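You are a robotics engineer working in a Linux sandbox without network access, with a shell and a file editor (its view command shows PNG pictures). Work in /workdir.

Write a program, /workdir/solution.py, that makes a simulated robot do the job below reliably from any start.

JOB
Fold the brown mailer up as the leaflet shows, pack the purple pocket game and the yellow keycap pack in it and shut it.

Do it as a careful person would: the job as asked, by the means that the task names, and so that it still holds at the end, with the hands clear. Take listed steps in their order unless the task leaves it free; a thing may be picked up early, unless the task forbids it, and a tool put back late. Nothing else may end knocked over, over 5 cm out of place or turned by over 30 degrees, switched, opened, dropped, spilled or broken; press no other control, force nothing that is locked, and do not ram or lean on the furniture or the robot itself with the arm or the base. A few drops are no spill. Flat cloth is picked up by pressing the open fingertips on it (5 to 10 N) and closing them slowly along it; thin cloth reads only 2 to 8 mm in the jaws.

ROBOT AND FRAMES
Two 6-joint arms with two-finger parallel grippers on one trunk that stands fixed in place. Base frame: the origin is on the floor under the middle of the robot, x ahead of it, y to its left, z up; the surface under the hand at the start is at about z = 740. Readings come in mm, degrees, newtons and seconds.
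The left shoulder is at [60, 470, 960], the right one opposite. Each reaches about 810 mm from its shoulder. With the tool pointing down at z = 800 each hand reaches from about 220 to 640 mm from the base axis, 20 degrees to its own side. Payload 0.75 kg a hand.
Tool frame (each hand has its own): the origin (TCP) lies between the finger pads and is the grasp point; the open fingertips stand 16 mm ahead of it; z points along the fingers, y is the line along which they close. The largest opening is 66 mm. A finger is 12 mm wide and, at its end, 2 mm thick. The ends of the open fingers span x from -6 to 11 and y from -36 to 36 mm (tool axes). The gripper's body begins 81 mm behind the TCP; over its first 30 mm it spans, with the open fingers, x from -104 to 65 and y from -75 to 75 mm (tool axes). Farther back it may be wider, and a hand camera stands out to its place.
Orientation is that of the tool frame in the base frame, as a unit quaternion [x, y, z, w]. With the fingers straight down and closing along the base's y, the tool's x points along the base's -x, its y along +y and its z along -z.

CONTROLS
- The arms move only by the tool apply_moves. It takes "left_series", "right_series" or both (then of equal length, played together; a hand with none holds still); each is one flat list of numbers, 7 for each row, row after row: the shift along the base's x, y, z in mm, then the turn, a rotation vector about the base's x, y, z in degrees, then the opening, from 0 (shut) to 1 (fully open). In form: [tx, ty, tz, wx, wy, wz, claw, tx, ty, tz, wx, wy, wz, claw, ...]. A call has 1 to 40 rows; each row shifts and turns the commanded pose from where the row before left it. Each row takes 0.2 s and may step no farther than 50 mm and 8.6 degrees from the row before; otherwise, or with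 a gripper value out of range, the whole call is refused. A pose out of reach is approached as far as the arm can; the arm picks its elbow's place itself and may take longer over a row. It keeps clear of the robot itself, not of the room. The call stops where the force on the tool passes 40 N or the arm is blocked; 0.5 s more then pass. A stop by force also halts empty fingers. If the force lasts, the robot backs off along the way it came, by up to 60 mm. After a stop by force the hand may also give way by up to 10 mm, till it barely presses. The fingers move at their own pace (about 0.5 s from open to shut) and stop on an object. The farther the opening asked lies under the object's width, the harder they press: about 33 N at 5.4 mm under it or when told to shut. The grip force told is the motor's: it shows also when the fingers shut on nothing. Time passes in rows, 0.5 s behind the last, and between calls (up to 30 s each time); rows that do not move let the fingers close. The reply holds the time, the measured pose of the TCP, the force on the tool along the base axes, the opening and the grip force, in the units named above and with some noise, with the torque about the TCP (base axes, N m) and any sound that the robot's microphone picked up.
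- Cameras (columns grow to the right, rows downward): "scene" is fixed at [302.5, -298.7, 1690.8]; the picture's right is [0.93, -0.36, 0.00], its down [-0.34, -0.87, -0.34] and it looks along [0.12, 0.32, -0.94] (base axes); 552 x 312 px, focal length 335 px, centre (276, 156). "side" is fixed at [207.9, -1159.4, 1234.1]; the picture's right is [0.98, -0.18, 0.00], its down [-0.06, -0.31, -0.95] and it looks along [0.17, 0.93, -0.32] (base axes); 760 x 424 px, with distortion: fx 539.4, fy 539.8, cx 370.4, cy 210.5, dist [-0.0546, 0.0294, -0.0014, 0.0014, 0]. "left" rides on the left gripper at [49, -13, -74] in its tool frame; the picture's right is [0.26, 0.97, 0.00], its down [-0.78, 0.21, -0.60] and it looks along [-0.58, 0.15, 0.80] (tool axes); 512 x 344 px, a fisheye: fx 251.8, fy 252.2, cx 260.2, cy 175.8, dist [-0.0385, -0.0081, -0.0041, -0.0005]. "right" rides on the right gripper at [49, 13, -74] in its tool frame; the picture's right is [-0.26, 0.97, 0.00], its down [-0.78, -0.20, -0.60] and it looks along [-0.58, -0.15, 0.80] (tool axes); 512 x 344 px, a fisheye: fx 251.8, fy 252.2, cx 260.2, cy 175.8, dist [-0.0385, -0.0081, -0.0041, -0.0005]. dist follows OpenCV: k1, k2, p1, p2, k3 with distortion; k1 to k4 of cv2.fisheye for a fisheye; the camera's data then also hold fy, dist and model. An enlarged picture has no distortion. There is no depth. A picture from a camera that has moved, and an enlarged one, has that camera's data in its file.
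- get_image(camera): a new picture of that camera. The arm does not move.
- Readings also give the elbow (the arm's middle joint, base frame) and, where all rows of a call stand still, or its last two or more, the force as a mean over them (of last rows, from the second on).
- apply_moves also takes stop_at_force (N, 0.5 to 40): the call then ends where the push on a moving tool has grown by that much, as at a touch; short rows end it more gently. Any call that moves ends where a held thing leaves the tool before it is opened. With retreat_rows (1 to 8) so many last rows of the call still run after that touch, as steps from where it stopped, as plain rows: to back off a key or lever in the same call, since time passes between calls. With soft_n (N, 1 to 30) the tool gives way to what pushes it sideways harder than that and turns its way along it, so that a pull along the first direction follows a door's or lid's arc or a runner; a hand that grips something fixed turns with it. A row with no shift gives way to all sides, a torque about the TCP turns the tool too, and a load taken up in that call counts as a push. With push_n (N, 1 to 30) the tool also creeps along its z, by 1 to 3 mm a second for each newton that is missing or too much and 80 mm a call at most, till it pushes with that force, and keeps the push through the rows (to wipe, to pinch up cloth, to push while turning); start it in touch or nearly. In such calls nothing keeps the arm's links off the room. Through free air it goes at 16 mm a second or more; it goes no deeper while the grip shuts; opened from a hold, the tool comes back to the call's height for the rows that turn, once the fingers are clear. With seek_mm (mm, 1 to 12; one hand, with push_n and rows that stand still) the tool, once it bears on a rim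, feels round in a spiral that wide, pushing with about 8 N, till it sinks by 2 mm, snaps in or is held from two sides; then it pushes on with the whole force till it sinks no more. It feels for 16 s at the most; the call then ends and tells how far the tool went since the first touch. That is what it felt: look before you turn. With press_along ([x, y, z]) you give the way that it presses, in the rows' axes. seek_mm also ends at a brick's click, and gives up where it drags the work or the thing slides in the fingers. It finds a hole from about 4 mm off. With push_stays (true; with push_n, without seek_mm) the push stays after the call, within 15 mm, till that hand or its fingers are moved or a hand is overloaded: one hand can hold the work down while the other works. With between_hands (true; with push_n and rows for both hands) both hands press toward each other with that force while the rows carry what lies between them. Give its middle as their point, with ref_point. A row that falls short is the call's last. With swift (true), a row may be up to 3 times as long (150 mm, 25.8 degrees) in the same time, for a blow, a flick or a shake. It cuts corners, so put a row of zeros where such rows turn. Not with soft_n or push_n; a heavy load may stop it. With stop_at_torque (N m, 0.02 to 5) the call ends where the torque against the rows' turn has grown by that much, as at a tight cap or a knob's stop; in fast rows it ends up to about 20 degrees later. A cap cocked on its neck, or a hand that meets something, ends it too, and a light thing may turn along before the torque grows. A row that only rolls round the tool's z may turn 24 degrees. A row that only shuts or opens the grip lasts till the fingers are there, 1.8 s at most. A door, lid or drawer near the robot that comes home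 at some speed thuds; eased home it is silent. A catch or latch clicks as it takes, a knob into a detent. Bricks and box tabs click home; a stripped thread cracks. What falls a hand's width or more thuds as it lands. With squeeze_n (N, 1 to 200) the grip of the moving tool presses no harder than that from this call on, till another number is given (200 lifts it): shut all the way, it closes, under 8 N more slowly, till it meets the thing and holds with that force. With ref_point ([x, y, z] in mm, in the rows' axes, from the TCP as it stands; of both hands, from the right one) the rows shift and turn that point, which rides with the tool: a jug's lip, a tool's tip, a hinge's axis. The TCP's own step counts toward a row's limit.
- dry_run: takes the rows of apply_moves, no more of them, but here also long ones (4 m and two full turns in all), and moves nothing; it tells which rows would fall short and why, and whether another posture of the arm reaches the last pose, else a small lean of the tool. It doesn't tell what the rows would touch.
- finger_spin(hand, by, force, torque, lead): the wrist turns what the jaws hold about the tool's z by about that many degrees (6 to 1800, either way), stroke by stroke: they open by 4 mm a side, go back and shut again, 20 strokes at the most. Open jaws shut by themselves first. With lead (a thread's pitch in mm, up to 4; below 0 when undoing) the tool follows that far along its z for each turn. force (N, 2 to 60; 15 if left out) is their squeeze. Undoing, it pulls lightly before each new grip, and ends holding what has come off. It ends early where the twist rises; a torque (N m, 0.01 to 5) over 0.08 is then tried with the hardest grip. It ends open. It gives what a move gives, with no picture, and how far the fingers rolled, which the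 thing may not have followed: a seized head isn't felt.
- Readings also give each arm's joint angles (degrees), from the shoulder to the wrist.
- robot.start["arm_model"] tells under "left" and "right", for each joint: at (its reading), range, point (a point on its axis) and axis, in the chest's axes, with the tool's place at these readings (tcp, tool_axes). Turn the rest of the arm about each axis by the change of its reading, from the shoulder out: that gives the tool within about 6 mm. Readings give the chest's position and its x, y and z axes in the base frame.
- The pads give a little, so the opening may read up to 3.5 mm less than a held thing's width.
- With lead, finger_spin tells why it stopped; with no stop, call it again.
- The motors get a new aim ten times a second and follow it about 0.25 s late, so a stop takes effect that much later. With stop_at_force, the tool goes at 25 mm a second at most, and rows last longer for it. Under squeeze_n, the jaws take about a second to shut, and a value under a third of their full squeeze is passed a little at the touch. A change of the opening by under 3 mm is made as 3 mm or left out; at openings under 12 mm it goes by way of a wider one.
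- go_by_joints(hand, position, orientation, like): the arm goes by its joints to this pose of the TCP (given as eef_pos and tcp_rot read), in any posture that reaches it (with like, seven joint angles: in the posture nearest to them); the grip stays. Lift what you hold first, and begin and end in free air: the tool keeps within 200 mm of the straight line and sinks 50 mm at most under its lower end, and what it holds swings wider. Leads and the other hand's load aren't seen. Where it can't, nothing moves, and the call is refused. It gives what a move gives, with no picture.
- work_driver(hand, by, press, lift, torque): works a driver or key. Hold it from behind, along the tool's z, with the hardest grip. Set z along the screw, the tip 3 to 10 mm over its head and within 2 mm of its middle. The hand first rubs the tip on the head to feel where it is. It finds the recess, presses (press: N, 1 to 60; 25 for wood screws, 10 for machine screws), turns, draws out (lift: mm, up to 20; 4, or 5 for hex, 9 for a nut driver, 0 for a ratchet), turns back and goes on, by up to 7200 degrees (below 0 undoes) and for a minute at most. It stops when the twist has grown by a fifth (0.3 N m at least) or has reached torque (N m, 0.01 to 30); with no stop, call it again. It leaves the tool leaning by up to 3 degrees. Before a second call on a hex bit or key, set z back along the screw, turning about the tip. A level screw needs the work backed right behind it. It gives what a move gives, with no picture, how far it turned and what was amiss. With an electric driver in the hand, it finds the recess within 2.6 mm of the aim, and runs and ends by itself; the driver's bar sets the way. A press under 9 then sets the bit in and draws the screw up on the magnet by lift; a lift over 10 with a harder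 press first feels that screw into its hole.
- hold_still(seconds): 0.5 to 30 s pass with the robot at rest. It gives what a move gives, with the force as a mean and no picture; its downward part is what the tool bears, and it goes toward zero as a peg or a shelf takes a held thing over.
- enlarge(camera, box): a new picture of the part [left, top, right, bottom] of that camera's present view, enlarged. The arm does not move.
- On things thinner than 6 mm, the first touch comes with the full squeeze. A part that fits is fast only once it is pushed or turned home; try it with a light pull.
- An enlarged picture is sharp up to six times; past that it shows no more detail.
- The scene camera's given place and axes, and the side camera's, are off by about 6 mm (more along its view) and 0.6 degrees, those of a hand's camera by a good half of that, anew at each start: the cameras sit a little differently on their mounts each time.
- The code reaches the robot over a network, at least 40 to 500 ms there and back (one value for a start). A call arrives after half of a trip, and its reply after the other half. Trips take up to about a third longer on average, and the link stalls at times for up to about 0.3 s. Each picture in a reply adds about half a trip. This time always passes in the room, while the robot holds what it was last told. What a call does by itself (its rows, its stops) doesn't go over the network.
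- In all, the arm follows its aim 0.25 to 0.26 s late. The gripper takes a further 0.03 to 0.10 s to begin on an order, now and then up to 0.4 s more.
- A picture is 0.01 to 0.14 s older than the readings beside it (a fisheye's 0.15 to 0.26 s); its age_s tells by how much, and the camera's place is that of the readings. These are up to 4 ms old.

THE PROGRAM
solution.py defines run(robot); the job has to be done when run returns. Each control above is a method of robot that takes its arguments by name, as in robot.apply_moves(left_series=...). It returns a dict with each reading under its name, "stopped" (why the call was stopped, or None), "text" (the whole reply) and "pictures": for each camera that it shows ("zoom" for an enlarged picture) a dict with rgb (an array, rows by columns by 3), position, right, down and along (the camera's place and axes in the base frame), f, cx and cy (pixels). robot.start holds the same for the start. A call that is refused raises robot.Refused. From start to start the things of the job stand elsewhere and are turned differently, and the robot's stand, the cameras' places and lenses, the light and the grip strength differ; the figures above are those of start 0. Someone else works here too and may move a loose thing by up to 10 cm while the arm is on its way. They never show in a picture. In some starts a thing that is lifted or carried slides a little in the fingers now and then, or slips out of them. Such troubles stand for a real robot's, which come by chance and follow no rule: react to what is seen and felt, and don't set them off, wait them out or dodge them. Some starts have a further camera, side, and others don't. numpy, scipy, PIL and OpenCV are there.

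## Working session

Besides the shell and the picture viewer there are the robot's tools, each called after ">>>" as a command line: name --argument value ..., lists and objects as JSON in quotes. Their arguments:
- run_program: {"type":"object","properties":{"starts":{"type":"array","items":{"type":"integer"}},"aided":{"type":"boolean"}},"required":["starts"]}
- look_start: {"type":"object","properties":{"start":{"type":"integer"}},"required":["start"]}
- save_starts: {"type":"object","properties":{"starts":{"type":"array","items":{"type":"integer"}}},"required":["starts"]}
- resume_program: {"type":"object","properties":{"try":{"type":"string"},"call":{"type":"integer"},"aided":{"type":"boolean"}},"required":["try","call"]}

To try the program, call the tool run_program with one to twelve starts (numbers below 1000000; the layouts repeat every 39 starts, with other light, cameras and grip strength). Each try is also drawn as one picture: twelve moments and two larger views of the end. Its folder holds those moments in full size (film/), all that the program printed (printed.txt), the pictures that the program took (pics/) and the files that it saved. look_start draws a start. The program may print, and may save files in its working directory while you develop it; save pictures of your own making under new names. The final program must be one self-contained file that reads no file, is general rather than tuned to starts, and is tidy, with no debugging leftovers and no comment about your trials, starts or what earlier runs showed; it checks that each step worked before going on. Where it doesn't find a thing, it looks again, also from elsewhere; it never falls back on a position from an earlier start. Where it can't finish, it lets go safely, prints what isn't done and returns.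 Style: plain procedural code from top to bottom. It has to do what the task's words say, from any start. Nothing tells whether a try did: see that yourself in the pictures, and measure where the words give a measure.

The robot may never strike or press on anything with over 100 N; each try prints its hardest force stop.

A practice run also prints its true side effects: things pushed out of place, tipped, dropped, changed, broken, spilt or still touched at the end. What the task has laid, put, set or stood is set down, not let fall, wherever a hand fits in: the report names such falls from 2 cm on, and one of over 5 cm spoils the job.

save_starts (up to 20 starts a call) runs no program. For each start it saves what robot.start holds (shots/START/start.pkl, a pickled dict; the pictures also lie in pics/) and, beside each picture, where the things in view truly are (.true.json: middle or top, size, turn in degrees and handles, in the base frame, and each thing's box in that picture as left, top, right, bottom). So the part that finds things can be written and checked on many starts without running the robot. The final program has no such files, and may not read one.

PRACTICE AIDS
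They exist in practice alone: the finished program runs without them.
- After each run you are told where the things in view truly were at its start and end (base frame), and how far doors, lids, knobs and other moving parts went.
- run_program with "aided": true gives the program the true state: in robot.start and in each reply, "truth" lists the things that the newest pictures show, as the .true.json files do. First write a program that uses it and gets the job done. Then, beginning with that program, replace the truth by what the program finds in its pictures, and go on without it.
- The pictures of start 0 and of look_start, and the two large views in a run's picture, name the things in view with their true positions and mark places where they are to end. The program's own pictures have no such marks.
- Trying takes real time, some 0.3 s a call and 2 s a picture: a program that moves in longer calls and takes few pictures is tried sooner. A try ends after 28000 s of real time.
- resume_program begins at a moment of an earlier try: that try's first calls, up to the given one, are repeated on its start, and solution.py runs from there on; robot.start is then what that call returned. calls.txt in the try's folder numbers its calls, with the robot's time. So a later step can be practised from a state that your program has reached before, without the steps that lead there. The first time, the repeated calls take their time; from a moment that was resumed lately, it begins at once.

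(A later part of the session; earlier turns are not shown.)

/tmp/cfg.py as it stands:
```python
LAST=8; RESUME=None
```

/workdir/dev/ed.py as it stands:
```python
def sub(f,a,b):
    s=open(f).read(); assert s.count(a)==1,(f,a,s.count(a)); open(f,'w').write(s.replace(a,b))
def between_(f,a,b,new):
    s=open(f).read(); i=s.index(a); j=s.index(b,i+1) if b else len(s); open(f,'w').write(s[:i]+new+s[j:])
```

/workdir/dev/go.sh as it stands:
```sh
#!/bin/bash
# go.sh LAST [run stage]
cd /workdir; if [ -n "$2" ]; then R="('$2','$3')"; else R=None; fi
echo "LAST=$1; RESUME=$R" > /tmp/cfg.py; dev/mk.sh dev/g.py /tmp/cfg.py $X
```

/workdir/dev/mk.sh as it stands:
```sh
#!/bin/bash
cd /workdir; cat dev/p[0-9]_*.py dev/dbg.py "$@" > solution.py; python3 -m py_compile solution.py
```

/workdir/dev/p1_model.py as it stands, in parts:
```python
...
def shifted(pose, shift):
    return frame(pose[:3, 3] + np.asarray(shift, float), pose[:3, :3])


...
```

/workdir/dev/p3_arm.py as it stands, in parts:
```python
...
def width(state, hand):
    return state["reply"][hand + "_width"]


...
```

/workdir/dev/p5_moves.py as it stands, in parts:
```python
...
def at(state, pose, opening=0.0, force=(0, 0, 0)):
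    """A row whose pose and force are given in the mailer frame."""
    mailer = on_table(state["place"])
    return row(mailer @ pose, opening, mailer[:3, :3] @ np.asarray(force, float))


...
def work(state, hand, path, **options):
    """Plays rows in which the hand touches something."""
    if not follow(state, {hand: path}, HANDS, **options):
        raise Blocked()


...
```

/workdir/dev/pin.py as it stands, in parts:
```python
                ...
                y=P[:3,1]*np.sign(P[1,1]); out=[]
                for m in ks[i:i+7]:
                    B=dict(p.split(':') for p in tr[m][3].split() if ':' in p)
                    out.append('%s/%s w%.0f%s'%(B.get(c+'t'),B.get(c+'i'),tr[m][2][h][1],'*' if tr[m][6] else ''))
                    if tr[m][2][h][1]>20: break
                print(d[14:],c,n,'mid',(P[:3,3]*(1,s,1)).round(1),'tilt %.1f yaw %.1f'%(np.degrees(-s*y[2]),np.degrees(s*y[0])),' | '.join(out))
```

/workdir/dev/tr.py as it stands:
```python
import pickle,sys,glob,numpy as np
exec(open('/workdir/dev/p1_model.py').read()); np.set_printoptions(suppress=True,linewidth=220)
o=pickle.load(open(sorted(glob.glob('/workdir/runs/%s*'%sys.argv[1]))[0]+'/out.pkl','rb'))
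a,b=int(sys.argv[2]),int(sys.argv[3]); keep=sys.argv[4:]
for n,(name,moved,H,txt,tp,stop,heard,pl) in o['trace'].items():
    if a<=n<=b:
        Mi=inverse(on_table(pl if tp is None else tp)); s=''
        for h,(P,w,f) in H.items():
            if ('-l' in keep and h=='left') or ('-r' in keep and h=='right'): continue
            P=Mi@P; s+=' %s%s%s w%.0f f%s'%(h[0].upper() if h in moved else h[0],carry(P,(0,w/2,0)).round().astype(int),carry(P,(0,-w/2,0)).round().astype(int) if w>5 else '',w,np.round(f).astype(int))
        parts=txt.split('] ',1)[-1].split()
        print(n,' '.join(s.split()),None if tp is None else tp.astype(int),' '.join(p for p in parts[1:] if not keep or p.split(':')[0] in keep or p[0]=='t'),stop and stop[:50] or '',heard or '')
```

>>> run_program --starts '[119,120,121,146,147,155]' --aided true

```text
start 119: the program ran to its end; ended at 986 s after 417 calls; force stops 0; side effects: none; picture: runs/081_start119/film.png
truly, at the start (base frame, mm): brown mailer middle [294.0, -53.0, 741.0], turned -108.0 degrees; purple pocket game middle [380.0, 218.0, 748.0], turned -155.0 degrees; brown mailer inside top [298.0, -55.0, 743.0], turned -108.0 degrees; yellow keycap pack middle [347.0, -359.0, 748.0], turned -169.0 degrees; brown mailer left wall top middle [340.0, 83.0, 741.0], turned to 0.0 degrees (shut 90.0, open 0.0); brown mailer left inner wall middle [350.0, 113.0, 741.0], turned to 0.0 degrees (shut 90.0, open 0.0); brown mailer left outer wall middle [330.0, 53.0, 741.0], turned to -0.0 degrees (shut 90.0, open 0.0); brown mailer left front ear middle [251.0, 70.0, 741.0], turned to -0.0 degrees (shut 90.0, open 0.0); brown mailer left back ear middle [402.0, 19.0, 741.0], turned to 0.0 degrees (shut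 90.0, open 0.0); brown mailer right back ear middle [337.0, -176.0, 741.0], turned to 0.0 degrees (shut 90.0, open 0.0); brown mailer right outer wall middle [259.0, -159.0, 741.0], turned to -0.0 degrees (shut 90.0, open 0.0); brown mailer right wall top middle [248.0, -190.0, 741.0], turned to 0.0 degrees (shut 90.0, open 0.0); brown mailer front wall middle [218.0, -28.0, 741.0], turned to 0.0 degrees (shut 90.0, open 0.0); brown mailer left lid wing middle [476.0, -16.0, 741.0], turned to 0.0 degrees (shut 90.0, open 0.0); brown mailer back wall middle [371.0, -79.0, 741.0], turned to -0.0 degrees (shut 90.0, open 0.0); brown mailer right inner wall middle [239.0, -219.0, 741.0], turned to 0.0 degrees (shut 90.0, open 0.0)
truly, at the end (base frame, mm): brown mailer middle [380.0, 0.0, 741.0], turned -89.0 degrees; purple pocket game middle [382.0, 3.0, 751.0], turned -89.0 degrees; brown mailer inside top [384.0, 0.0, 743.0], turned -89.0 degrees; yellow keycap pack middle [384.0, 2.0, 768.0], turned 91.0 degrees; brown mailer right wall top middle [381.0, -80.0, 798.0], turned to 94.0 degrees (shut 90.0, open 0.0); brown mailer left wall top middle [378.0, 81.0, 798.0], turned to 93.8 degrees (shut 90.0, open 0.0); brown mailer right front ear middle [351.0, -80.0, 769.0], turned to 89.5 degrees (shut 90.0, open 0.0); brown mailer right outer wall middle [381.0, -83.0, 770.0], turned to 89.5 degrees (shut 90.0, open 0.0); brown mailer right inner wall middle [381.0, -76.0, 770.0], turned to 85.3 degrees (shut 90.0, open 0.0); brown mailer left outer wall middle [378.0, 84.0, 770.0], turned to 89.5 degrees (shut 90.0, open 0.0); brown mailer left front ear middle [348.0, 80.0, 769.0], turned to 89.5 degrees (shut 90.0, open 0.0); brown mailer right lid wing middle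 [382.0, -71.0, 775.0], turned to 92.0 degrees (shut 90.0, open 0.0); brown mailer left inner wall middle [378.0, 77.0, 770.0], turned to 85.4 degrees (shut 90.0, open 0.0); brown mailer right back ear middle [410.0, -79.0, 768.0], turned to 89.5 degrees (shut 90.0, open 0.0); brown mailer left lid wing middle [379.0, 72.0, 775.0], turned to 90.6 degrees (shut 90.0, open 0.0); brown mailer left back ear middle [407.0, 81.0, 768.0], turned to 89.5 degrees (shut 90.0, open 0.0)
truly, parts that move: brown mailer left wall top turns from 90 (shut) to 0 (open) degrees: 0 at the start, -0.4 to 98.8 on the way, 93.8 at the end; brown mailer left inner wall turns from 90 (shut) to 0 (open) degrees: 0 at the start, 0 to 104.9 on the way, 85.4 at the end; brown mailer left outer wall turns from 90 (shut) to 0 (open) degrees: -0 at the start, -5.2 to 90.5 on the way, 89.5 at the end; brown mailer left front ear turns from 90 (shut) to 0 (open) degrees: -0 at the start, -26.6 to 161.6 on the way, 89.5 at the end; brown mailer left back ear turns from 90 (shut) to 0 (open) degrees: 0 at the start, -39.6 to 160.4 on the way, 89.5 at the end; brown mailer right back ear turns from 90 (shut) to 0 (open) degrees: 0 at the start, -39.6 to 158.3 on the way, 89.5 at the end; brown mailer right outer wall turns from 90 (shut) to 0 (open) degrees: -0 at the start, -0.4 to 90.5 on the way, 89.5 at the end; brown mailer right wall top turns from 90 (shut) to 0 (open) degrees: 0 at the start, -0.4 to 98.7 on the way, 94 at the end
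DONE retries {} ['scene', 'right', 'left', 'side'] right

start 120: the program ran to its end; ended at 1124 s after 424 calls; force stops 0; side effects: none; picture: runs/081_start120/film.png
truly, at the start (base frame, mm): brown mailer middle [294.0, 67.0, 741.0], turned -114.0 degrees; purple pocket game middle [349.0, 364.0, 748.0], turned -116.0 degrees; brown mailer inside top [298.0, 65.0, 743.0], turned -114.0 degrees; yellow keycap pack middle [343.0, -202.0, 748.0], turned 91.0 degrees; brown mailer right back ear middle [326.0, -59.0, 741.0], turned to 0.0 degrees (shut 90.0, open 0.0); brown mailer right wall top middle [236.0, -65.0, 741.0], turned to 0.0 degrees (shut 90.0, open 0.0); brown mailer right outer wall middle [249.0, -36.0, 741.0], turned to -0.0 degrees (shut 90.0, open 0.0); brown mailer left inner wall middle [364.0, 227.0, 741.0], turned to 0.0 degrees (shut 90.0, open 0.0); brown mailer right inner wall middle [224.0, -93.0, 741.0], turned to 0.0 degrees (shut 90.0, open 0.0); brown mailer left wall top middle [352.0, 199.0, 741.0], turned to 0.0 degrees (shut 90.0, open 0.0); brown mailer left outer wall middle [339.0, 169.0, 741.0], turned to -0.0 degrees (shut 90.0, open 0.0); brown mailer left front ear middle [263.0, 193.0, 741.0], turned to -0.0 degrees (shut 90.0, open 0.0); brown mailer right lid wing middle [404.0, -83.0, 741.0], turned to 0.0 degrees (shut 90.0, open 0.0); brown mailer right front ear middle [180.0, 5.0, 741.0], turned to -0.0 degrees (shut 90.0, open 0.0); brown mailer back wall middle [368.0, 34.0, 741.0], turned to -0.0 degrees (shut 90.0, open 0.0); brown mailer left back ear middle [408.0, 129.0, 741.0], turned to 0.0 degrees (shut 90.0, open 0.0)
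truly, at the end (base frame, mm): brown mailer middle [391.0, -1.0, 741.0], turned -92.0 degrees; purple pocket game middle [395.0, 0.0, 751.0], turned -92.0 degrees; brown mailer inside top [395.0, -1.0, 743.0], turned -92.0 degrees; yellow keycap pack middle [397.0, -3.0, 768.0], turned 88.0 degrees; brown mailer right wall top middle [389.0, -81.0, 798.0], turned to 94.1 degrees (shut 90.0, open 0.0); brown mailer left wall top middle [394.0, 80.0, 798.0], turned to 93.3 degrees (shut 90.0, open 0.0); brown mailer right outer wall middle [389.0, -84.0, 770.0], turned to 89.5 degrees (shut 90.0, open 0.0); brown mailer left front ear middle [364.0, 81.0, 769.0], turned to 89.4 degrees (shut 90.0, open 0.0); brown mailer left outer wall middle [394.0, 83.0, 770.0], turned to 89.5 degrees (shut 90.0, open 0.0); brown mailer right lid wing middle [390.0, -73.0, 775.0], turned to 88.9 degrees (shut 90.0, open 0.0); brown mailer right inner wall middle [389.0, -77.0, 770.0], turned to 85.1 degrees (shut 90.0, open 0.0); brown mailer left inner wall middle [394.0, 76.0, 770.0], turned to 86.0 degrees (shut 90.0, open 0.0); brown mailer left lid wing middle [395.0, 72.0, 775.0], turned to 88.9 degrees (shut 90.0, open 0.0); brown mailer right back ear middle [418.0, -82.0, 768.0], turned to 89.5 degrees (shut 90.0, open 0.0); brown mailer left back ear middle [423.0, 79.0, 768.0], turned to 89.5 degrees (shut 90.0, open 0.0); brown mailer lid middle [392.0, -1.0, 796.0], turned to 91.5 degrees (shut 90.0, open 0.0)
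truly, parts that move: brown mailer right back ear turns from 90 (shut) to 0 (open) degrees: 0 at the start, -41.2 to 160.5 on the way, 89.5 at the end; brown mailer right wall top turns from 90 (shut) to 0 (open) degrees: 0 at the start, -1 to 98.8 on the way, 94.1 at the end; brown mailer right outer wall turns from 90 (shut) to 0 (open) degrees: -0 at the start, -1.4 to 90.5 on the way, 89.5 at the end; brown mailer left inner wall turns from 90 (shut) to 0 (open) degrees: 0 at the start, 0 to 106.7 on the way, 86 at the end; brown mailer right inner wall turns from 90 (shut) to 0 (open) degrees: 0 at the start, 0 to 109.9 on the way, 85.1 at the end; brown mailer left wall top turns from 90 (shut) to 0 (open) degrees: 0 at the start, -0.5 to 98.8 on the way, 93.3 at the end; brown mailer left outer wall turns from 90 (shut) to 0 (open) degrees: -0 at the start, -0.2 to 90.5 on the way, 89.5 at the end; brown mailer left front ear turns from 90 (shut) to 0 (open) degrees: -0 at the start, -29.4 to 158.5 on the way, 89.4 at the end
DONE retries {} ['scene', 'right', 'left', 'side'] left

start 121: the program ran to its end; ended at 1042 s after 443 calls; force stops 0; side effects: none; picture: runs/081_start121/film.png
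truly, at the start (base frame, mm): brown mailer middle [355.0, 71.0, 741.0], turned -109.0 degrees; purple pocket game middle [425.0, 307.0, 748.0], turned -105.0 degrees; brown mailer inside top [359.0, 69.0, 743.0], turned -109.0 degrees; yellow keycap pack middle [420.0, -333.0, 748.0], turned -62.0 degrees; brown mailer left front ear middle [313.0, 194.0, 741.0], turned to -0.0 degrees (shut 90.0, open 0.0); brown mailer front wall middle [279.0, 96.0, 741.0], turned to 0.0 degrees (shut 90.0, open 0.0); brown mailer left outer wall middle [391.0, 177.0, 741.0], turned to -0.0 degrees (shut 90.0, open 0.0); brown mailer left wall top middle [401.0, 207.0, 741.0], turned to 0.0 degrees (shut 90.0, open 0.0); brown mailer left inner wall middle [411.0, 237.0, 741.0], turned to 0.0 degrees (shut 90.0, open 0.0); brown mailer left back ear middle [464.0, 143.0, 741.0], turned to 0.0 degrees (shut 90.0, open 0.0); brown mailer back wall middle [432.0, 45.0, 741.0], turned to -0.0 degrees (shut 90.0, open 0.0); brown mailer right inner wall middle [300.0, -95.0, 741.0], turned to 0.0 degrees (shut 90.0, open 0.0); brown mailer right wall top middle [310.0, -66.0, 741.0], turned to 0.0 degrees (shut 90.0, open 0.0); brown mailer right front ear middle [247.0, -1.0, 741.0], turned to -0.0 degrees (shut 90.0, open 0.0); brown mailer right outer wall middle [320.0, -35.0, 741.0], turned to -0.0 degrees (shut 90.0, open 0.0); brown mailer right back ear middle [398.0, -52.0, 741.0], turned to 0.0 degrees (shut 90.0, open 0.0)
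truly, at the end (base frame, mm): brown mailer middle [382.0, -1.0, 741.0], turned -89.0 degrees; purple pocket game middle [385.0, 0.0, 751.0], turned -90.0 degrees; brown mailer inside top [386.0, -1.0, 743.0], turned -89.0 degrees; yellow keycap pack middle [387.0, -2.0, 768.0], turned -89.0 degrees; brown mailer left wall top middle [381.0, 80.0, 798.0], turned to 94.1 degrees (shut 90.0, open 0.0); brown mailer right wall top middle [383.0, -81.0, 798.0], turned to 94.3 degrees (shut 90.0, open 0.0); brown mailer left front ear middle [351.0, 79.0, 769.0], turned to 89.4 degrees (shut 90.0, open 0.0); brown mailer left outer wall middle [381.0, 83.0, 770.0], turned to 89.5 degrees (shut 90.0, open 0.0); brown mailer right front ear middle [353.0, -81.0, 769.0], turned to 89.5 degrees (shut 90.0, open 0.0); brown mailer right outer wall middle [383.0, -84.0, 770.0], turned to 89.5 degrees (shut 90.0, open 0.0); brown mailer left inner wall middle [381.0, 76.0, 770.0], turned to 85.1 degrees (shut 90.0, open 0.0); brown mailer left lid wing middle [382.0, 71.0, 775.0], turned to 90.5 degrees (shut 90.0, open 0.0); brown mailer right inner wall middle [383.0, -77.0, 770.0], turned to 84.9 degrees (shut 90.0, open 0.0); brown mailer right lid wing middle [383.0, -72.0, 775.0], turned to 90.8 degrees (shut 90.0, open 0.0); brown mailer left back ear middle [410.0, 80.0, 768.0], turned to 89.5 degrees (shut 90.0, open 0.0); brown mailer right back ear middle [412.0, -80.0, 768.0], turned to 89.5 degrees (shut 90.0, open 0.0)
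truly, parts that move: brown mailer left front ear turns from 90 (shut) to 0 (open) degrees: -0 at the start, -29.5 to 159.1 on the way, 89.4 at the end; brown mailer front wall turns from 90 (shut) to 0 (open) degrees: 0 at the start, 0 to 149.2 on the way, 89.3 at the end; brown mailer left outer wall turns from 90 (shut) to 0 (open) degrees: -0 at the start, -0.2 to 90.5 on the way, 89.5 at the end; brown mailer left wall top turns from 90 (shut) to 0 (open) degrees: 0 at the start, -0.4 to 99.1 on the way, 94.1 at the end; brown mailer left inner wall turns from 90 (shut) to 0 (open) degrees: 0 at the start, 0 to 106.5 on the way, 85.1 at the end; brown mailer left back ear turns from 90 (shut) to 0 (open) degrees: 0 at the start, -36.5 to 158.1 on the way, 89.5 at the end; brown mailer back wall turns from 90 (shut) to 0 (open) degrees: -0 at the start, -0.1 to 150.9 on the way, 91.1 at the end; brown mailer right inner wall turns from 90 (shut) to 0 (open) degrees: 0 at the start, 0 to 108.4 on the way, 84.9 at the end
DONE retries {} ['scene', 'right', 'left', 'side'] left

start 146: the program ran to its end; ended at 1012 s after 439 calls; force stops 0; side effects: none; picture: runs/081_start146/film.png
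truly, at the start (base frame, mm): brown mailer middle [243.0, -21.0, 741.0], turned -118.0 degrees; purple pocket game middle [280.0, 223.0, 748.0], turned -138.0 degrees; brown mailer inside top [246.0, -23.0, 743.0], turned -118.0 degrees; yellow keycap pack middle [330.0, -328.0, 748.0], turned 9.0 degrees; brown mailer right lid wing middle [342.0, -178.0, 741.0], turned to 0.0 degrees (shut 90.0, open 0.0); brown mailer left outer wall middle [294.0, 78.0, 741.0], turned to -0.0 degrees (shut 90.0, open 0.0); brown mailer left back ear middle [361.0, 34.0, 741.0], turned to 0.0 degrees (shut 90.0, open 0.0); brown mailer left wall top middle [309.0, 107.0, 741.0], turned to 0.0 degrees (shut 90.0, open 0.0); brown mailer left inner wall middle [324.0, 134.0, 741.0], turned to 0.0 degrees (shut 90.0, open 0.0); brown mailer right back ear middle [265.0, -149.0, 741.0], turned to 0.0 degrees (shut 90.0, open 0.0); brown mailer left front ear middle [220.0, 107.0, 741.0], turned to -0.0 degrees (shut 90.0, open 0.0); brown mailer left lid wing middle [428.0, -13.0, 741.0], turned to 0.0 degrees (shut 90.0, open 0.0); brown mailer back wall middle [314.0, -58.0, 741.0], turned to -0.0 degrees (shut 90.0, open 0.0); brown mailer lid middle [385.0, -95.0, 741.0], turned to -0.0 degrees (shut 90.0, open 0.0); brown mailer tuck flap middle [452.0, -130.0, 741.0], turned to -0.0 degrees (shut 90.0, open 0.0); brown mailer front wall middle [171.0, 17.0, 741.0], turned to 0.0 degrees (shut 90.0, open 0.0)
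truly, at the end (base frame, mm): brown mailer middle [380.0, -4.0, 741.0], turned -93.0 degrees; purple pocket game middle [387.0, -4.0, 751.0], turned -93.0 degrees; brown mailer inside top [384.0, -5.0, 743.0], turned -93.0 degrees; yellow keycap pack middle [385.0, -3.0, 768.0], turned -93.0 degrees; brown mailer right wall top middle [376.0, -85.0, 798.0], turned to 92.9 degrees (shut 90.0, open 0.0); brown mailer right outer wall middle [376.0, -88.0, 770.0], turned to 89.5 degrees (shut 90.0, open 0.0); brown mailer right inner wall middle [376.0, -81.0, 770.0], turned to 86.4 degrees (shut 90.0, open 0.0); brown mailer left wall top middle [384.0, 76.0, 798.0], turned to 93.3 degrees (shut 90.0, open 0.0); brown mailer right lid wing middle [377.0, -75.0, 775.0], turned to 94.0 degrees (shut 90.0, open 0.0); brown mailer right back ear middle [405.0, -86.0, 768.0], turned to 89.5 degrees (shut 90.0, open 0.0); brown mailer left front ear middle [354.0, 77.0, 769.0], turned to 89.4 degrees (shut 90.0, open 0.0); brown mailer left outer wall middle [384.0, 79.0, 770.0], turned to 89.5 degrees (shut 90.0, open 0.0); brown mailer left inner wall middle [384.0, 72.0, 770.0], turned to 86.0 degrees (shut 90.0, open 0.0); brown mailer left lid wing middle [384.0, 68.0, 775.0], turned to 88.9 degrees (shut 90.0, open 0.0); brown mailer left back ear middle [413.0, 74.0, 768.0], turned to 89.5 degrees (shut 90.0, open 0.0); brown mailer lid middle [380.0, -4.0, 796.0], turned to 91.5 degrees (shut 90.0, open 0.0)
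truly, parts that move: brown mailer right lid wing turns from 90 (shut) to 0 (open) degrees: 0 at the start, -6.7 to 161.2 on the way, 94 at the end; brown mailer left outer wall turns from 90 (shut) to 0 (open) degrees: -0 at the start, -4.2 to 90.5 on the way, 89.5 at the end; brown mailer left back ear turns from 90 (shut) to 0 (open) degrees: 0 at the start, -40.2 to 159.6 on the way, 89.5 at the end; brown mailer left wall top turns from 90 (shut) to 0 (open) degrees: 0 at the start, -0.7 to 99 on the way, 93.3 at the end; brown mailer left inner wall turns from 90 (shut) to 0 (open) degrees: 0 at the start, 0 to 107.8 on the way, 86 at the end; brown mailer right back ear turns from 90 (shut) to 0 (open) degrees: 0 at the start, -40.2 to 160.6 on the way, 89.5 at the end; brown mailer left front ear turns from 90 (shut) to 0 (open) degrees: -0 at the start, -28.1 to 159.2 on the way, 89.4 at the end; brown mailer left lid wing turns from 90 (shut) to 0 (open) degrees: 0 at the start, 0 to 156 on the way, 88.9 at the end
DONE retries {} ['scene', 'right', 'left', 'side'] right

start 147: the program ran to its end; ended at 996 s after 437 calls; force stops 0; side effects: none; picture: runs/081_start147/film.png
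truly, at the start (base frame, mm): brown mailer middle [270.0, 18.0, 741.0], turned -126.0 degrees; purple pocket game middle [347.0, 372.0, 748.0], turned -112.0 degrees; brown mailer inside top [274.0, 15.0, 743.0], turned -126.0 degrees; yellow keycap pack middle [388.0, -258.0, 748.0], turned 165.0 degrees; brown mailer left inner wall middle [373.0, 160.0, 741.0], turned to 0.0 degrees (shut 90.0, open 0.0); brown mailer right lid wing middle [347.0, -152.0, 741.0], turned to 0.0 degrees (shut 90.0, open 0.0); brown mailer back wall middle [336.0, -30.0, 741.0], turned to -0.0 degrees (shut 90.0, open 0.0); brown mailer right back ear middle [275.0, -112.0, 741.0], turned to 0.0 degrees (shut 90.0, open 0.0); brown mailer lid middle [401.0, -76.0, 741.0], turned to -0.0 degrees (shut 90.0, open 0.0); brown mailer left wall top middle [354.0, 134.0, 741.0], turned to 0.0 degrees (shut 90.0, open 0.0); brown mailer left outer wall middle [336.0, 108.0, 741.0], turned to -0.0 degrees (shut 90.0, open 0.0); brown mailer left front ear middle [266.0, 147.0, 741.0], turned to -0.0 degrees (shut 90.0, open 0.0); brown mailer tuck flap middle [462.0, -120.0, 741.0], turned to -0.0 degrees (shut 90.0, open 0.0); brown mailer right outer wall middle [205.0, -73.0, 741.0], turned to -0.0 degrees (shut 90.0, open 0.0); brown mailer right wall top middle [186.0, -99.0, 741.0], turned to 0.0 degrees (shut 90.0, open 0.0); brown mailer left lid wing middle [455.0, -1.0, 741.0], turned to 0.0 degrees (shut 90.0, open 0.0)
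truly, at the end (base frame, mm): brown mailer middle [382.0, -2.0, 741.0], turned -95.0 degrees; purple pocket game middle [387.0, -1.0, 751.0], turned -96.0 degrees; brown mailer inside top [386.0, -3.0, 743.0], turned -95.0 degrees; yellow keycap pack middle [387.0, -4.0, 768.0], turned 85.0 degrees; brown mailer right wall top middle [375.0, -82.0, 798.0], turned to 94.3 degrees (shut 90.0, open 0.0); brown mailer left wall top middle [390.0, 78.0, 798.0], turned to 94.4 degrees (shut 90.0, open 0.0); brown mailer right outer wall middle [374.0, -85.0, 770.0], turned to 89.5 degrees (shut 90.0, open 0.0); brown mailer right front ear middle [345.0, -79.0, 769.0], turned to 89.4 degrees (shut 90.0, open 0.0); brown mailer right inner wall middle [375.0, -78.0, 770.0], turned to 85.0 degrees (shut 90.0, open 0.0); brown mailer left front ear middle [360.0, 80.0, 769.0], turned to 89.4 degrees (shut 90.0, open 0.0); brown mailer right lid wing middle [376.0, -73.0, 775.0], turned to 93.4 degrees (shut 90.0, open 0.0); brown mailer right back ear middle [404.0, -85.0, 768.0], turned to 89.5 degrees (shut 90.0, open 0.0); brown mailer left outer wall middle [390.0, 81.0, 770.0], turned to 89.5 degrees (shut 90.0, open 0.0); brown mailer left lid wing middle [390.0, 70.0, 775.0], turned to 88.9 degrees (shut 90.0, open 0.0); brown mailer left inner wall middle [389.0, 74.0, 770.0], turned to 84.9 degrees (shut 90.0, open 0.0); brown mailer left back ear middle [419.0, 75.0, 768.0], turned to 89.5 degrees (shut 90.0, open 0.0)
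truly, parts that move: brown mailer left inner wall turns from 90 (shut) to 0 (open) degrees: 0 at the start, -0.1 to 107.5 on the way, 84.9 at the end; brown mailer right lid wing turns from 90 (shut) to 0 (open) degrees: 0 at the start, -2.6 to 160.2 on the way, 93.4 at the end; brown mailer back wall turns from 90 (shut) to 0 (open) degrees: -0 at the start, -0.1 to 151.8 on the way, 91.1 at the end; brown mailer right back ear turns from 90 (shut) to 0 (open) degrees: 0 at the start, -39.6 to 159.8 on the way, 89.5 at the end; brown mailer lid turns from 90 (shut) to 0 (open) degrees: -0 at the start, -1.1 to 91.5 on the way, 91.5 at the end; brown mailer left wall top turns from 90 (shut) to 0 (open) degrees: 0 at the start, -0.5 to 99.1 on the way, 94.4 at the end; brown mailer left outer wall turns from 90 (shut) to 0 (open) degrees: -0 at the start, -0.2 to 90.5 on the way, 89.5 at the end; brown mailer left front ear turns from 90 (shut) to 0 (open) degrees: -0 at the start, -30.3 to 157.5 on the way, 89.4 at the end
DONE retries {} ['scene', 'right', 'left', 'side'] left

start 155: the program ran to its end; ended at 1672 s after 666 calls; force stops 3, the hardest at 50 N; side effects: none; picture: runs/081_start155/film.png
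truly, at the start (base frame, mm): brown mailer middle [298.0, -70.0, 741.0], turned -121.0 degrees; purple pocket game middle [279.0, 311.0, 748.0], turned 155.0 degrees; brown mailer inside top [302.0, -73.0, 743.0], turned -121.0 degrees; yellow keycap pack middle [304.0, -342.0, 748.0], turned -166.0 degrees; brown mailer right lid wing middle [389.0, -233.0, 741.0], turned to 0.0 degrees (shut 90.0, open 0.0); brown mailer right back ear middle [314.0, -200.0, 741.0], turned to 0.0 degrees (shut 90.0, open 0.0); brown mailer lid middle [436.0, -153.0, 741.0], turned to -0.0 degrees (shut 90.0, open 0.0); brown mailer back wall middle [368.0, -112.0, 741.0], turned to -0.0 degrees (shut 90.0, open 0.0); brown mailer right outer wall middle [241.0, -166.0, 741.0], turned to -0.0 degrees (shut 90.0, open 0.0); brown mailer right wall top middle [224.0, -194.0, 741.0], turned to 0.0 degrees (shut 90.0, open 0.0); brown mailer tuck flap middle [501.0, -192.0, 741.0], turned to -0.0 degrees (shut 90.0, open 0.0); brown mailer right inner wall middle [208.0, -221.0, 741.0], turned to 0.0 degrees (shut 90.0, open 0.0); brown mailer left front ear middle [283.0, 59.0, 741.0], turned to -0.0 degrees (shut 90.0, open 0.0); brown mailer left lid wing middle [484.0, -74.0, 741.0], turned to 0.0 degrees (shut 90.0, open 0.0); brown mailer left outer wall middle [356.0, 26.0, 741.0], turned to -0.0 degrees (shut 90.0, open 0.0); brown mailer left back ear middle [420.0, -23.0, 741.0], turned to 0.0 degrees (shut 90.0, open 0.0)
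truly, at the end (base frame, mm): brown mailer middle [287.0, -86.0, 741.0], turned -124.0 degrees; purple pocket game middle [282.0, -82.0, 751.0], turned -124.0 degrees; brown mailer inside top [291.0, -89.0, 743.0], turned -124.0 degrees; yellow keycap pack middle [290.0, -88.0, 768.0], turned 51.0 degrees; brown mailer right lid wing middle [246.0, -144.0, 812.0], turned to 93.7 degrees (shut 90.0, open 0.0); brown mailer right wall top middle [243.0, -153.0, 798.0], turned to 93.5 degrees (shut 90.0, open 0.0); brown mailer right back ear middle [267.0, -169.0, 768.0], turned to 89.5 degrees (shut 90.0, open 0.0); brown mailer lid middle [295.0, -92.0, 828.0], turned to 53.0 degrees (shut 90.0, open 0.0); brown mailer right outer wall middle [241.0, -156.0, 770.0], turned to 89.5 degrees (shut 90.0, open 0.0); brown mailer right inner wall middle [245.0, -150.0, 770.0], turned to 85.8 degrees (shut 90.0, open 0.0); brown mailer back wall middle [330.0, -115.0, 770.0], turned to 91.3 degrees (shut 90.0, open 0.0); brown mailer right front ear middle [219.0, -137.0, 768.0], turned to 89.5 degrees (shut 90.0, open 0.0); brown mailer tuck flap middle [243.0, -57.0, 845.0], turned to 65.7 degrees (shut 90.0, open 0.0); brown mailer left lid wing middle [325.0, -26.0, 812.0], turned to 93.6 degrees (shut 90.0, open 0.0); brown mailer front wall middle [244.0, -58.0, 770.0], turned to 91.3 degrees (shut 90.0, open 0.0); brown mailer left back ear middle [356.0, -37.0, 768.0], turned to 91.8 degrees (shut 90.0, open 0.0)
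truly, parts that move: brown mailer right lid wing turns from 90 (shut) to 0 (open) degrees: 0 at the start, -4.9 to 162.1 on the way, 93.7 at the end; brown mailer right back ear turns from 90 (shut) to 0 (open) degrees: 0 at the start, -41.6 to 158.7 on the way, 89.5 at the end; brown mailer lid turns from 90 (shut) to 0 (open) degrees: -0 at the start, -4.1 to 86.3 on the way, 53 at the end; brown mailer back wall turns from 90 (shut) to 0 (open) degrees: -0 at the start, -0.1 to 152.3 on the way, 91.3 at the end; brown mailer right outer wall turns from 90 (shut) to 0 (open) degrees: -0 at the start, -0.2 to 90.5 on the way, 89.5 at the end; brown mailer right wall top turns from 90 (shut) to 0 (open) degrees: 0 at the start, -0.7 to 97.4 on the way, 93.5 at the end; brown mailer tuck flap turns from 90 (shut) to 0 (open) degrees: -0 at the start, -0 to 152.1 on the way, 65.7 at the end; brown mailer right inner wall turns from 90 (shut) to 0 (open) degrees: 0 at the start, 0 to 109.4 on the way, 85.8 at the end
FAILED in 8: <run_path>.Stuck: the lid panel would not fold retries {'fold_in:lw': 2, 'shut_lid:LI': 4} ['scene', 'right', 'left', 'side'] right
```

```bash
cd /workdir/dev; cut -c1-135 ../runs/081_start155/log.txt | sed -n '/CK 5/,$p' | head -40; grep -h "^CK 8" -B2 ../runs/081_start1{19,20,21,46,47}/log.txt | grep "  L" | cut -c1-140
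```

```text
CK 5 482 t 1199.1
  pack poc True [380.4 423.5  -1.1] 0.88 177 true ([380.0, 425.0, 748.0], 0.0)
  L72 [368 -13  -2] h534 d[ 2.   0.7 -1.3] t0 rw 4/9 rt 87/94 ri 92/84 lt 86/47 lo 90/51
  held poc h 88 shift [-0.7 -0.8 -4.2] [ 0.2 -1.1  0.3] est-true [ 0.3 -1.2 -2.9] 1 @495
  pack key True [ 380.8 -425.5    0.6] 0.93 154 true ([380.0, -426.0, 748.0], 1.0)
  L73 [368 -13  -2] h495 d[ 1.9  0.6 -0.9] t0 lt 86/47 li 92/65 lo 90/51 rw 4/9
  held key h 70 shift [-0.2  0.3 -0.4] [0.1 1.6 0.3] est-true [ 1.4  0.9 -1.7] 0 @513
CK 6 518 t 1294.0
  L74 [368 -13  -2] h414 d[ 2.  -0.1  0.1] t0 rt 87/94 ri 92/84 rw 4/9 li 92/65
  L75 [369 -13  -2] h345 d[ 1.6  0.4 -0. ] t0 rt 87/94 ri 92/85 rw 4/8 li 92/65
fold_flap l flap @526
  L76 [369 -13  -2] h348 d[ 1.7  1.3 -0.3] t0 rt 87/95 ri 92/84 rw 4/8 FL 67/66 li 92/65
fold_in l left wing @537
  L77 [353 -12   8] h323 d[1.4 1.  0. ] t0 rt 87/94 ri 92/84 rw 4/8 LI 6/1 li 92/65
fold_in l left wing @549
  L78 [352 -12   9] h291 d[ 2.   1.5 -0. ] t0 rt 87/94 ri 92/84 rw 4/8 LI -2/-1 lw 87/93
  L79 [352 -13   9] h452 d[2.2 1.1 0.1] t0 li 92/65 lt 86/54 lw 87/93 lo 90/51 rt 87/94 ri 92/84
  L80 [352 -10   9] h417 d[2.  3.1 0.1] t1 li 92/84 lt 86/36 lo 90/53 lw 87/93 rt 87/94 ri 92/84
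fold_in r right wing @571
  L81 [350 -11   8] h430 d[2.2 0.1 0.1] t0 li 92/84 lt 86/37 lo 90/51 lw 87/93 LI -1/-1 rt 87/94 ri 92/84
CK 7 583 t 1467.7
shut_lid r lid @583
  L82 [350 -11   8] h449 d[ 2.1 -0.1  0.2] t0 li 92/69 lt 86/49 lw 87/93 lo 90/50 rw 85/94 rt 87/94
  L83 [350  -7   9] h439 d[2.2 3.7 0.5] t2 li 92/69 lt 86/52 lo 90/49 lw 87/93 rt 87/94 ri 92/84
   STOP 599 stopped in row 5 (right hand): the force on the tool passed its limit at 50 N (the reading
  L84 [315 -26 -15] h434 d[ 1.7  0.9 -0.4] t0 li 92/81 lt 86/40 lo 90/50 lw 87/93 LI 7/7 FL 69/67 rw 85/94 rt 87/94
shut_lid r lid @604
  L85 [315 -26 -15] h429 d[ 1.7  1.  -0.3] t0 li 92/80 lw 87/93 lt 86/40 lo 90/49 rw 85/94 rt 87/94
  L86 [315 -25 -15] h453 d[ 2.2  1.  -0.3] t1 li 92/80 lt 86/41 lo 90/48 lw 87/93 rw 85/94 rt 87/94
   STOP 621 stopped in row 4 (right hand): the force on the tool passed its limit at 40 N (the reading
  L87 [291 -85 -34] h503 d[ 2.5  1.2 -0. ] t0 li 92/65 lt 86/37 lo 90/40 lw 87/76 rw 85/93 FL 68/84 LI 0/0 rt 87/93
shut_lid r lid @626
  L88 [290 -85 -34] h500 d[2.4 1.1 0. ] t0 li 92/65 lw 87/76 lt 86/37 lo 90/40 FL 68/84 rw 85/93 rt 87/93
  L89 [290 -84 -34] h488 d[2.3 1.1 0.3] t0 li 92/80 lo 90/28 lt 86/45 lw 87/76 rw 85/93 FL 68/84 rt 87/93
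  L90 [289 -83 -34] h382 d[2.3 1.2 0.2] t0 rw 85/93 rt 87/93 LI 64/49 ri 92/85 FL 87/84 lw -1/93 lt 86/37
shut_lid r lid @656
  L91 [290 -86 -34] h398 d[2.9 0.1 0.4] t0 rw 85/93 rt 87/93 LI 53/53 ri 92/85 FL 60/65 lw -1/93
Traceback (most recent call last):
  File "solution.py", line 1751, in run
    JOB[k][1](st); ck(st,str(k))
```

```bash
cd /workdir/dev; cut -c1-150 ../runs/081_start155/log.txt | sed -n '/CK 4/,/CK 5/p' | sed 's/rw [0-9/]*//; s/d\[[^]]*\]//' 
```

```text
CK 4 279 t 663.6
  L38 [359  -2  -1] h512  t0 
  L39 [359  -2  -1] h575  t0 
roll_side l left outer @289
hook l left inner @289
  L40 [360  -3  -1] h545  t0 
  L41 [362  -4  -2] h478  t0  BA 91/86 li 92/108 lfe 94/89 lo 90/89
  L42 [363  -2  -3] h639  t0 lt 86/69 lfe 94/89 li 92/108 BA 91/86
  L43 [365  -5  -2] h660  t0 lt 86/69 li 92/108 BA 91/86
  L44 [364  -6  -2] h599  t0  lt 86/69 lo 90/89 lfe 94/89 li 92/108
  L45 [363  -5  -1] h472  t0  BA 91/86 lt 86/69 li 92/108
  L46 [363  -5  -1] h479  t0  BA 91/86 li 92/108 lfe 94/89
  L47 [365  -4  -3] h644  t0 lt 86/69 lfe 94/89 li 92/108 BA 91/86
  L48 [365  -5  -2] h657  t0 lt 86/69 li 92/108 BA 91/86
  L49 [364  -7  -2] h598  t0  lt 86/69 lo 90/89 lfe 94/89 li 92/108
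  L50 [363  -6  -1] h492  t0  BA 91/86 lt 86/69 li 92/108
  L51 [364  -6  -2] h498  t0  BA 91/86 li 92/108 lfe 94/89
  L52 [365  -5  -3] h650  t0 lt 86/69 lfe 94/89 li 92/108 BA 91/85
  L53 [365  -5  -2] h636  t0 lt 86/69 li 92/108 BA 91/85
  L54 [363  -7  -3] h619  t0  lt 86/69 lfe 94/89 lo 90/89 li 92/108
  L55 [363  -6  -3] h649  t0 lt 86/69 li 92/108 lfe 94/89 BA 91/85
  L56 [363  -6  -3] h564  t0 li 92/108 lfe 94/89 lt 86/69 BA 91/85 
roll_side r right outer @391
hook r right inner @391
  L57 [363  -4  -2] h561  t0 li 92/108 lfe 94/89 lt 86/69 BA 91/85
  L58 [364  -3  -2] h522  t0 li 92/107 lfe 94/89 lt 86/69 BA 91/86 ri 92/108 ro 91/89
  L59 [363  -4  -1] h471  t0 rt 87/69 ri 92/108  BA 91/86 lt 86/69 li 92/107
  L60 [364  -5  -2] h436  t0 rt 87/70 ri 92/107  BA 91/86 li 92/107 lt 86/69 lfe 94/89
  L61 [363  -3  -2] h610  t0  rt 87/70 lt 86/69 ro 91/89 ri 92/108 lfe 94/89 li 92/107
  L62 [363  -3  -2] h572  t0 lt 86/69 li 92/107 lfe 94/89 BA 91/86 rt 87/70 ri 92/108
  L63 [363  -3  -2] h519  t0 li 92/107 lfe 94/89 lt 86/69 BA 91/86 ri 92/108
  L64 [362  -5  -2] h470  t0 rt 87/75 ri 92/103  BA 91/86 lt 86/69 li 92/106
   HEARD 449 click, click
  L65 [364  -5  -3] h333  t1 rt 87/95 ri 92/85  lfe 94/88 li 92/64
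  L66 [361  -5  -2] h513  t0  lt 86/52 rt 54/95 li 92/64 ro 82/89 lo 90/51 ri 55/85 lfe 94/88 lbe 92/88
  L67 [361  -6  -3] h528  t0 li 92/64 lt 86/52 lo 90/51 lfe 94/88 lbe 92/88 rt 54/95 ri 55/85
   STOP 462 stopped in row 10 (left hand): the force on the tool passed its limit at 40 N (the reading
  L68 [370 -13  -2] h481  t0 li 92/74 lt 86/44 lo 90/60 lfe 94/115 lbe 92/115 FR 85/89 rt 87/93 ri 92/85
  L69 [369 -13  -2] h421  t0 rt 87/93 ri 92/85  FR 85/89 li 92/65
  L70 [370 -13  -3] h348  t0 rt 87/94 ri 92/84  FR 85/89 li 92/65
  L71 [368 -13  -2] h538  t0  lt 86/47 rt 87/94 li 92/65 ro 90/89 ri 92/84 lo 90/51
CK 5 482 t 1199.1
```

```bash
cd /workdir/dev; python3 pin.py 081 | cut -c1-150; python3 tr.py 081_start155 305 345 F B lo lt li lfe lbe -r | cut -c1-140; sed -n '/CK 1/,/CK 4/p' ../runs/081_start155/log.txt | grep -v "^  L" | tr '\n' ';'
```

```text
081_start119 l 229 mid [13.  73.5 15.9] tilt 5.3 yaw 1.2 75/104 w9 | 75/104 w9 | 75/104 w9 | 78/101 w24
081_start119 r 276 mid [11.5 84.4 16.6] tilt 5.5 yaw -0.3 78/101 w19 | 80/99 w9* | 80/99 w9 | 81/98 w24
081_start120 r 229 mid [ 7.5 77.3 16.8] tilt 6.3 yaw -0.2 72/101 w14 | 69/107 w11 | 69/108 w18 | 70/109 w9 | 76/102 w24
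081_start120 l 277 mid [ 8.2 73.7 18.6] tilt 6.6 yaw -0.1 82/84 w18 | 80/87 w17 | 80/87 w24
081_start121 r 255 mid [10.5 76.2 16.7] tilt 5.8 yaw 0.1 71/108 w10 | 72/108 w10 | 73/107 w9 | 77/102 w24
081_start121 l 302 mid [11.  81.2 15.1] tilt 5.3 yaw 0.3 73/106 w9 | 73/106 w9 | 74/106 w9 | 77/101 w24
081_start146 l 251 mid [17.4 71.8 17.3] tilt 6.1 yaw -0.6 69/107 w12 | 72/107 w9 | 77/101 w24
081_start146 r 297 mid [15.3 86.4 14.6] tilt 5.4 yaw -1.7 74/105 w10 | 75/104 w10 | 76/103 w9 | 78/100 w24
081_start147 r 251 mid [13.8 79.  17.4] tilt 6.3 yaw 0.3 70/104 w12 | 74/105 w9 | 80/98 w24*
081_start147 l 297 mid [10.1 76.4 14.8] tilt 6.1 yaw -0.8 69/107 w11 | 74/105 w9 | 79/99 w24
081_start155 l 306 mid [10.6 78.9 16. ] tilt 6.0 yaw -1.7 69/108 w11 | 70/110 w9 | 69/108 w24
081_start155 l 338 mid [11.6 79.6 15. ] tilt 3.1 yaw -0.0 70/109 w8 | 69/108 w24
081_start155 l 366 mid [12.9 79.8 17.1] tilt 3.1 yaw -0.1 68/111 w8 | 69/109 w24
081_start155 r 408 mid [11.7 79.1 15.3] tilt 6.0 yaw -0.7 69/108 w11 | 70/109 w9 | 69/108 w24
081_start155 r 440 mid [12.1 79.7 14.1] tilt 2.5 yaw -0.3 70/109 w8 | 75/103 w24
305 L[ 9 85 14][10 44 20] w42 f[-2 4 0] [360  -4  -2] t0 F:87 B:87 lfe:93 lbe:93 lo:90 lt:98 li:43  
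306 L[10 84 15][11 73 17] w11 f[1 0 0] [360  -4  -3] t0 B:87 lfe:89 lbe:89 lo:89 lt:69 li:108  
307 L[10 84 15][10 75 16] w9 f[ 2 -1 3] [360  -4  -3] t0 B:86 lfe:89 lbe:89 lo:89 lt:70 li:110  
308 L[ 5 90 99][ 6 66 102] w24 f[ 2 -6 -2] [360  -4  -3] t0 lfe:89 lbe:89 lo:89 lt:69 li:108  
309 L[ -9 272 168][-71 252 172] w66 f[-1 0 -1] [360  -4  -3] t0 F:86 B:86 lfe:89 lo:89 li:108  
313 l[ -4 271 168][-67 253 173] w66 f[ 0 0 -1] [360  -4  -2] t0 F:86 B:86 lt:69  
314 l[ -4 271 168][-67 253 173] w66 f[0 0 0] [360  -4  -2] t0 lfe:89 lbe:89 lo:89 lt:69 li:108  
315 L[-44 68 79][-6 67 79] w38 f[-1 1 -1] [360  -4  -2] t0 F:86 B:86 lfe:89 lbe:89 lo:89 lt:69 li:108  
319 L[-43 69 59][-5 69 59] w39 f[ 1 7 27] [362  -6  -2] t0 F:86 B:86 lfe:91 lbe:91 lo:90 lt:69 li:108  
323 L[-46 147 121][ -7 147 121] w38 f[-1 0 -2] [362  -5  -2] t0 F:86 B:86 lfe:89 lbe:89 lo:89 lt:69 li:108  
324 L[ -5 272 170][-68 254 175] w66 f[0 0 0] [362  -5  -2] t0 lfe:89 lbe:89 lo:89 lt:69 li:108  
328 l[ -5 273 170][-68 254 175] w66 f[ 0 0 -1] [362  -5  -2] t0 F:86 B:86 lt:69 li:108  
332 l[ -5 273 170][-68 254 175] w66 f[ 0 0 -1] [362  -5  -2] t0 F:86 B:86 lfe:89 lo:89 li:108  
336 L[ 11 101 74][11 57 77] w44 f[ 0 -1 -1] [362  -5  -2] t0 lfe:89 lbe:89 lo:89 lt:69 li:108  
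337 L[ 11 102 14][12 58 16] w44 f[-2 4 0] [362  -6  -2] t0 B:86 lfe:89 lbe:89 lo:89 lt:69 li:108  
338 L[12 84 15][12 75 15] w8 f[-2 0 -1] [362  -6  -2] t0 B:86 lfe:89 lbe:89 lo:89 lt:70 li:109  
339 L[ 9 93 103][ 9 69 105] w24 f[ 1 -2 -2] [362  -6  -2] t0 lfe:89 lbe:89 lo:89 lt:69 li:108  
340 L[ -5 274 172][-68 255 176] w66 f[-2 1 0] [362  -6  -2] t0 F:86 B:86 lfe:89 lo:89 li:108  
341 l[ -4 274 172][-67 255 176] w66 f[-1 0 1] [362  -6  -2] t0 F:86 B:86 lt:69  
342 l[ -4 273 173][-67 255 177] w66 f[-1 0 0] [362  -6  -2] t0 lfe:89 lbe:89 lo:89 lt:69 li:108  
343 L[-47 66 83][-9 67 83] w38 f[-1 0 -2] [362  -6  -2] t0 F:86 B:86 lfe:89 lbe:89 lo:89 lt:69 li:108  
CK 1 77 t 167.5;swing_back r back @85;hook r right wing @85;slide l [396.   0.   0.];CK 2 112 t 268.0;hook r front @123;slide l [364.   0.   0.];slide l [364.   0.   0.];slide l [364.   0.   0.];slide l [364.   0.   0.];press_back r back @160;slide l [383.   0.   0.];press_front r front @172;CK 3 181 t 434.3;fold_in r right front ear @181;slide l [364.   0.   0.];slide l [364.   0.   0.];slide l [364.   0.   0.];slide l [364.   0.   0.];fold_in r right back ear @221;fold_in l left front ear @245;slide r [344.   0.   0.];fold_in l left back ear @262;slide r [358.   0.   0.];CK 4 279 t 663.6;
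```

```bash
cd /workdir/dev; python3 - <<'EOF'
from ed import *
sub('pin.py',"if tr[m][2][h][1]>20: break","if tr[m][2][h][0][2,3]>800: break")
sub('pin.py',"'mid',(P[:3,3]*(1,s,1)).round(1),","'F',[p[2:] for m in ks[max(0,i-8):i+4] for p in tr[m][3].split() if p[:2]=='F:'][-1:],'B',[p[2:] for m in ks[max(0,i-8):i+4] for p in tr[m][3].split() if p[:2]=='B:'][-1:],")
sub('pin.py',"ks[i:i+7]","ks[i:i+12]")
sub('pin.py',"'tilt %.1f yaw %.1f'%(np.degrees(-s*y[2]),np.degrees(s*y[0])),","")
EOF
python3 pin.py 073 074 077 079 081 | tr -d "[]'" | awk '{printf "%s %s F%s B%s ", substr($1,10),$2,$5,$7; print $(NF-4),$(NF-1)}' | paste - - - ; sed -n '/CK 2/,/CK 4/p' ../runs/081_start155/log.txt | cut -c1-60 | head -24
```

```text
21 r F86 B88 80/100 80/98	21 l F88 B88 78/101 79/99	22 r F84 B87 76/104 76/102
22 l F85 B87 75/104 76/102	13 r F87 B87 76/103 78/101	13 l F87 B87 76/103 78/100
24 r F86 B86 76/104 77/102	24 l F86 B86 75/105 77/101	27 r F87 B88 76/103 78/100
27 l F87 B88 75/104 77/101	33 l F86 B88 77/103 78/100	33 r F86 B87 77/103 79/99
36 r F86 B89 80/100 80/98	36 l F88 B89 80/99 81/98	1 l F87 B88 75/105 77/101
1 r F87 B88 74/106 76/102	12 r F87 B88 80/99 80/98	12 l F88 B88 70/105 69/105
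23 r F88 B88 75/104 77/101	23 l F88 B88 80/99 81/98	12 r F87 B88 70/109 76/102
12 l F88 B88 70/109 76/102	119 l F86 B88 75/104 78/101	119 r F88 B88 80/99 81/98
120 r F86 B89 70/109 76/102	120 l F88 B89 73/106 77/101	121 r F87 B88 73/107 77/102
121 l F88 B88 74/106 77/101	146 l F86 B87 72/107 77/101	146 r F88 B88 76/103 78/100
147 r F88 B88 74/105 80/98	147 l F88 B88 74/105 79/99	155 l F86 B86 70/110 69/108
155 l F86 B86 70/109 69/108	155 l F85 B85 68/111 69/109	155 r F86 B86 70/109 69/108
155 r F85 B86 70/109 75/103		
CK 2 112 t 268.0
  L12 [389   1  -1] h569 d[ 1.8 -1.   0.2] t0 
  L13 [390   1   0] h542 d[ 0.8 -0.4  0.5] t0 
hook r front @123
  L14 [389   2   0] h536 d[ 1.5 -0.4  0.5] t0 
slide l [364.   0.   0.]
  L15 [376  -3   5] h516 d[ 1.4 -0.3  0.2] t0 BA 80/73
slide l [364.   0.   0.]
  L16 [374   2   4] h525 d[ 1.1 -0.9 -0.3] t0 BA 80/73
slide l [364.   0.   0.]
  L17 [372  -1   5] h522 d[ 1.5 -0.8 -0.3] t0 BA 80/73
slide l [364.   0.   0.]
  L18 [377   4   3] h525 d[ 1.6 -1.  -0.3] t0 BA 80/73
  L19 [375   3   3] h547 d[ 1.3 -1.2  0.1] t0 BA 80/73
  L20 [375   2   3] h516 d[ 1.5 -0.5  0.1] t0 BA 80/73
press_back r back @160
  L21 [375   3   3] h541 d[ 0.9 -0.9 -0. ] t0 lbe -12/-19 BA
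slide l [383.   0.   0.]
  L22 [386   3   0] h539 d[ 1.4 -0.1  0.3] t0 lbe -12/-19 BA
press_front r front @172
  L23 [387   3   1] h602 d[ 1.4 -0.7  0.5] t0 lbe -12/-19 lf
CK 3 181 t 434.3
fold_in r right front ear @181
  L24 [388   3   0] h606 d[ 1.6 -0.6 -0.5] t0 lbe -12/-19 lf
```

```bash
cd /workdir/dev; cat > /tmp/x.py <<'EOF'

def pinch_side(state, hand, pose):
    for _ in range(4):
        work(state, hand, [at(state, pose)] * 3)
        if width(state, hand) < 10.5:
            break
        work(state, hand, [at(state, pose, width(state, hand) + 7)] * 3)
    work(state, hand, [at(state, pose)] * 3, squeeze_n=12)
    for down,force in ((0,5),(1,10),(3,14),(5,18),(7,20)):
        work(state, hand, [at(state, shifted(pose, (0, 0, -down)), 0, (0, 0, -force))]*2)
    path = [at(state, shifted(pose, (0, 0, -5)), 24, (0, 0, -5))]*2 + [at(state, shifted(pose, (0, 0, up)), 24) for up in (0, 8, 25, 45, 65, 90)]
    work(state, hand, path, squeeze_n=200)
EOF
X=/tmp/x.py ./go.sh -1
```

```text
(no output)
```

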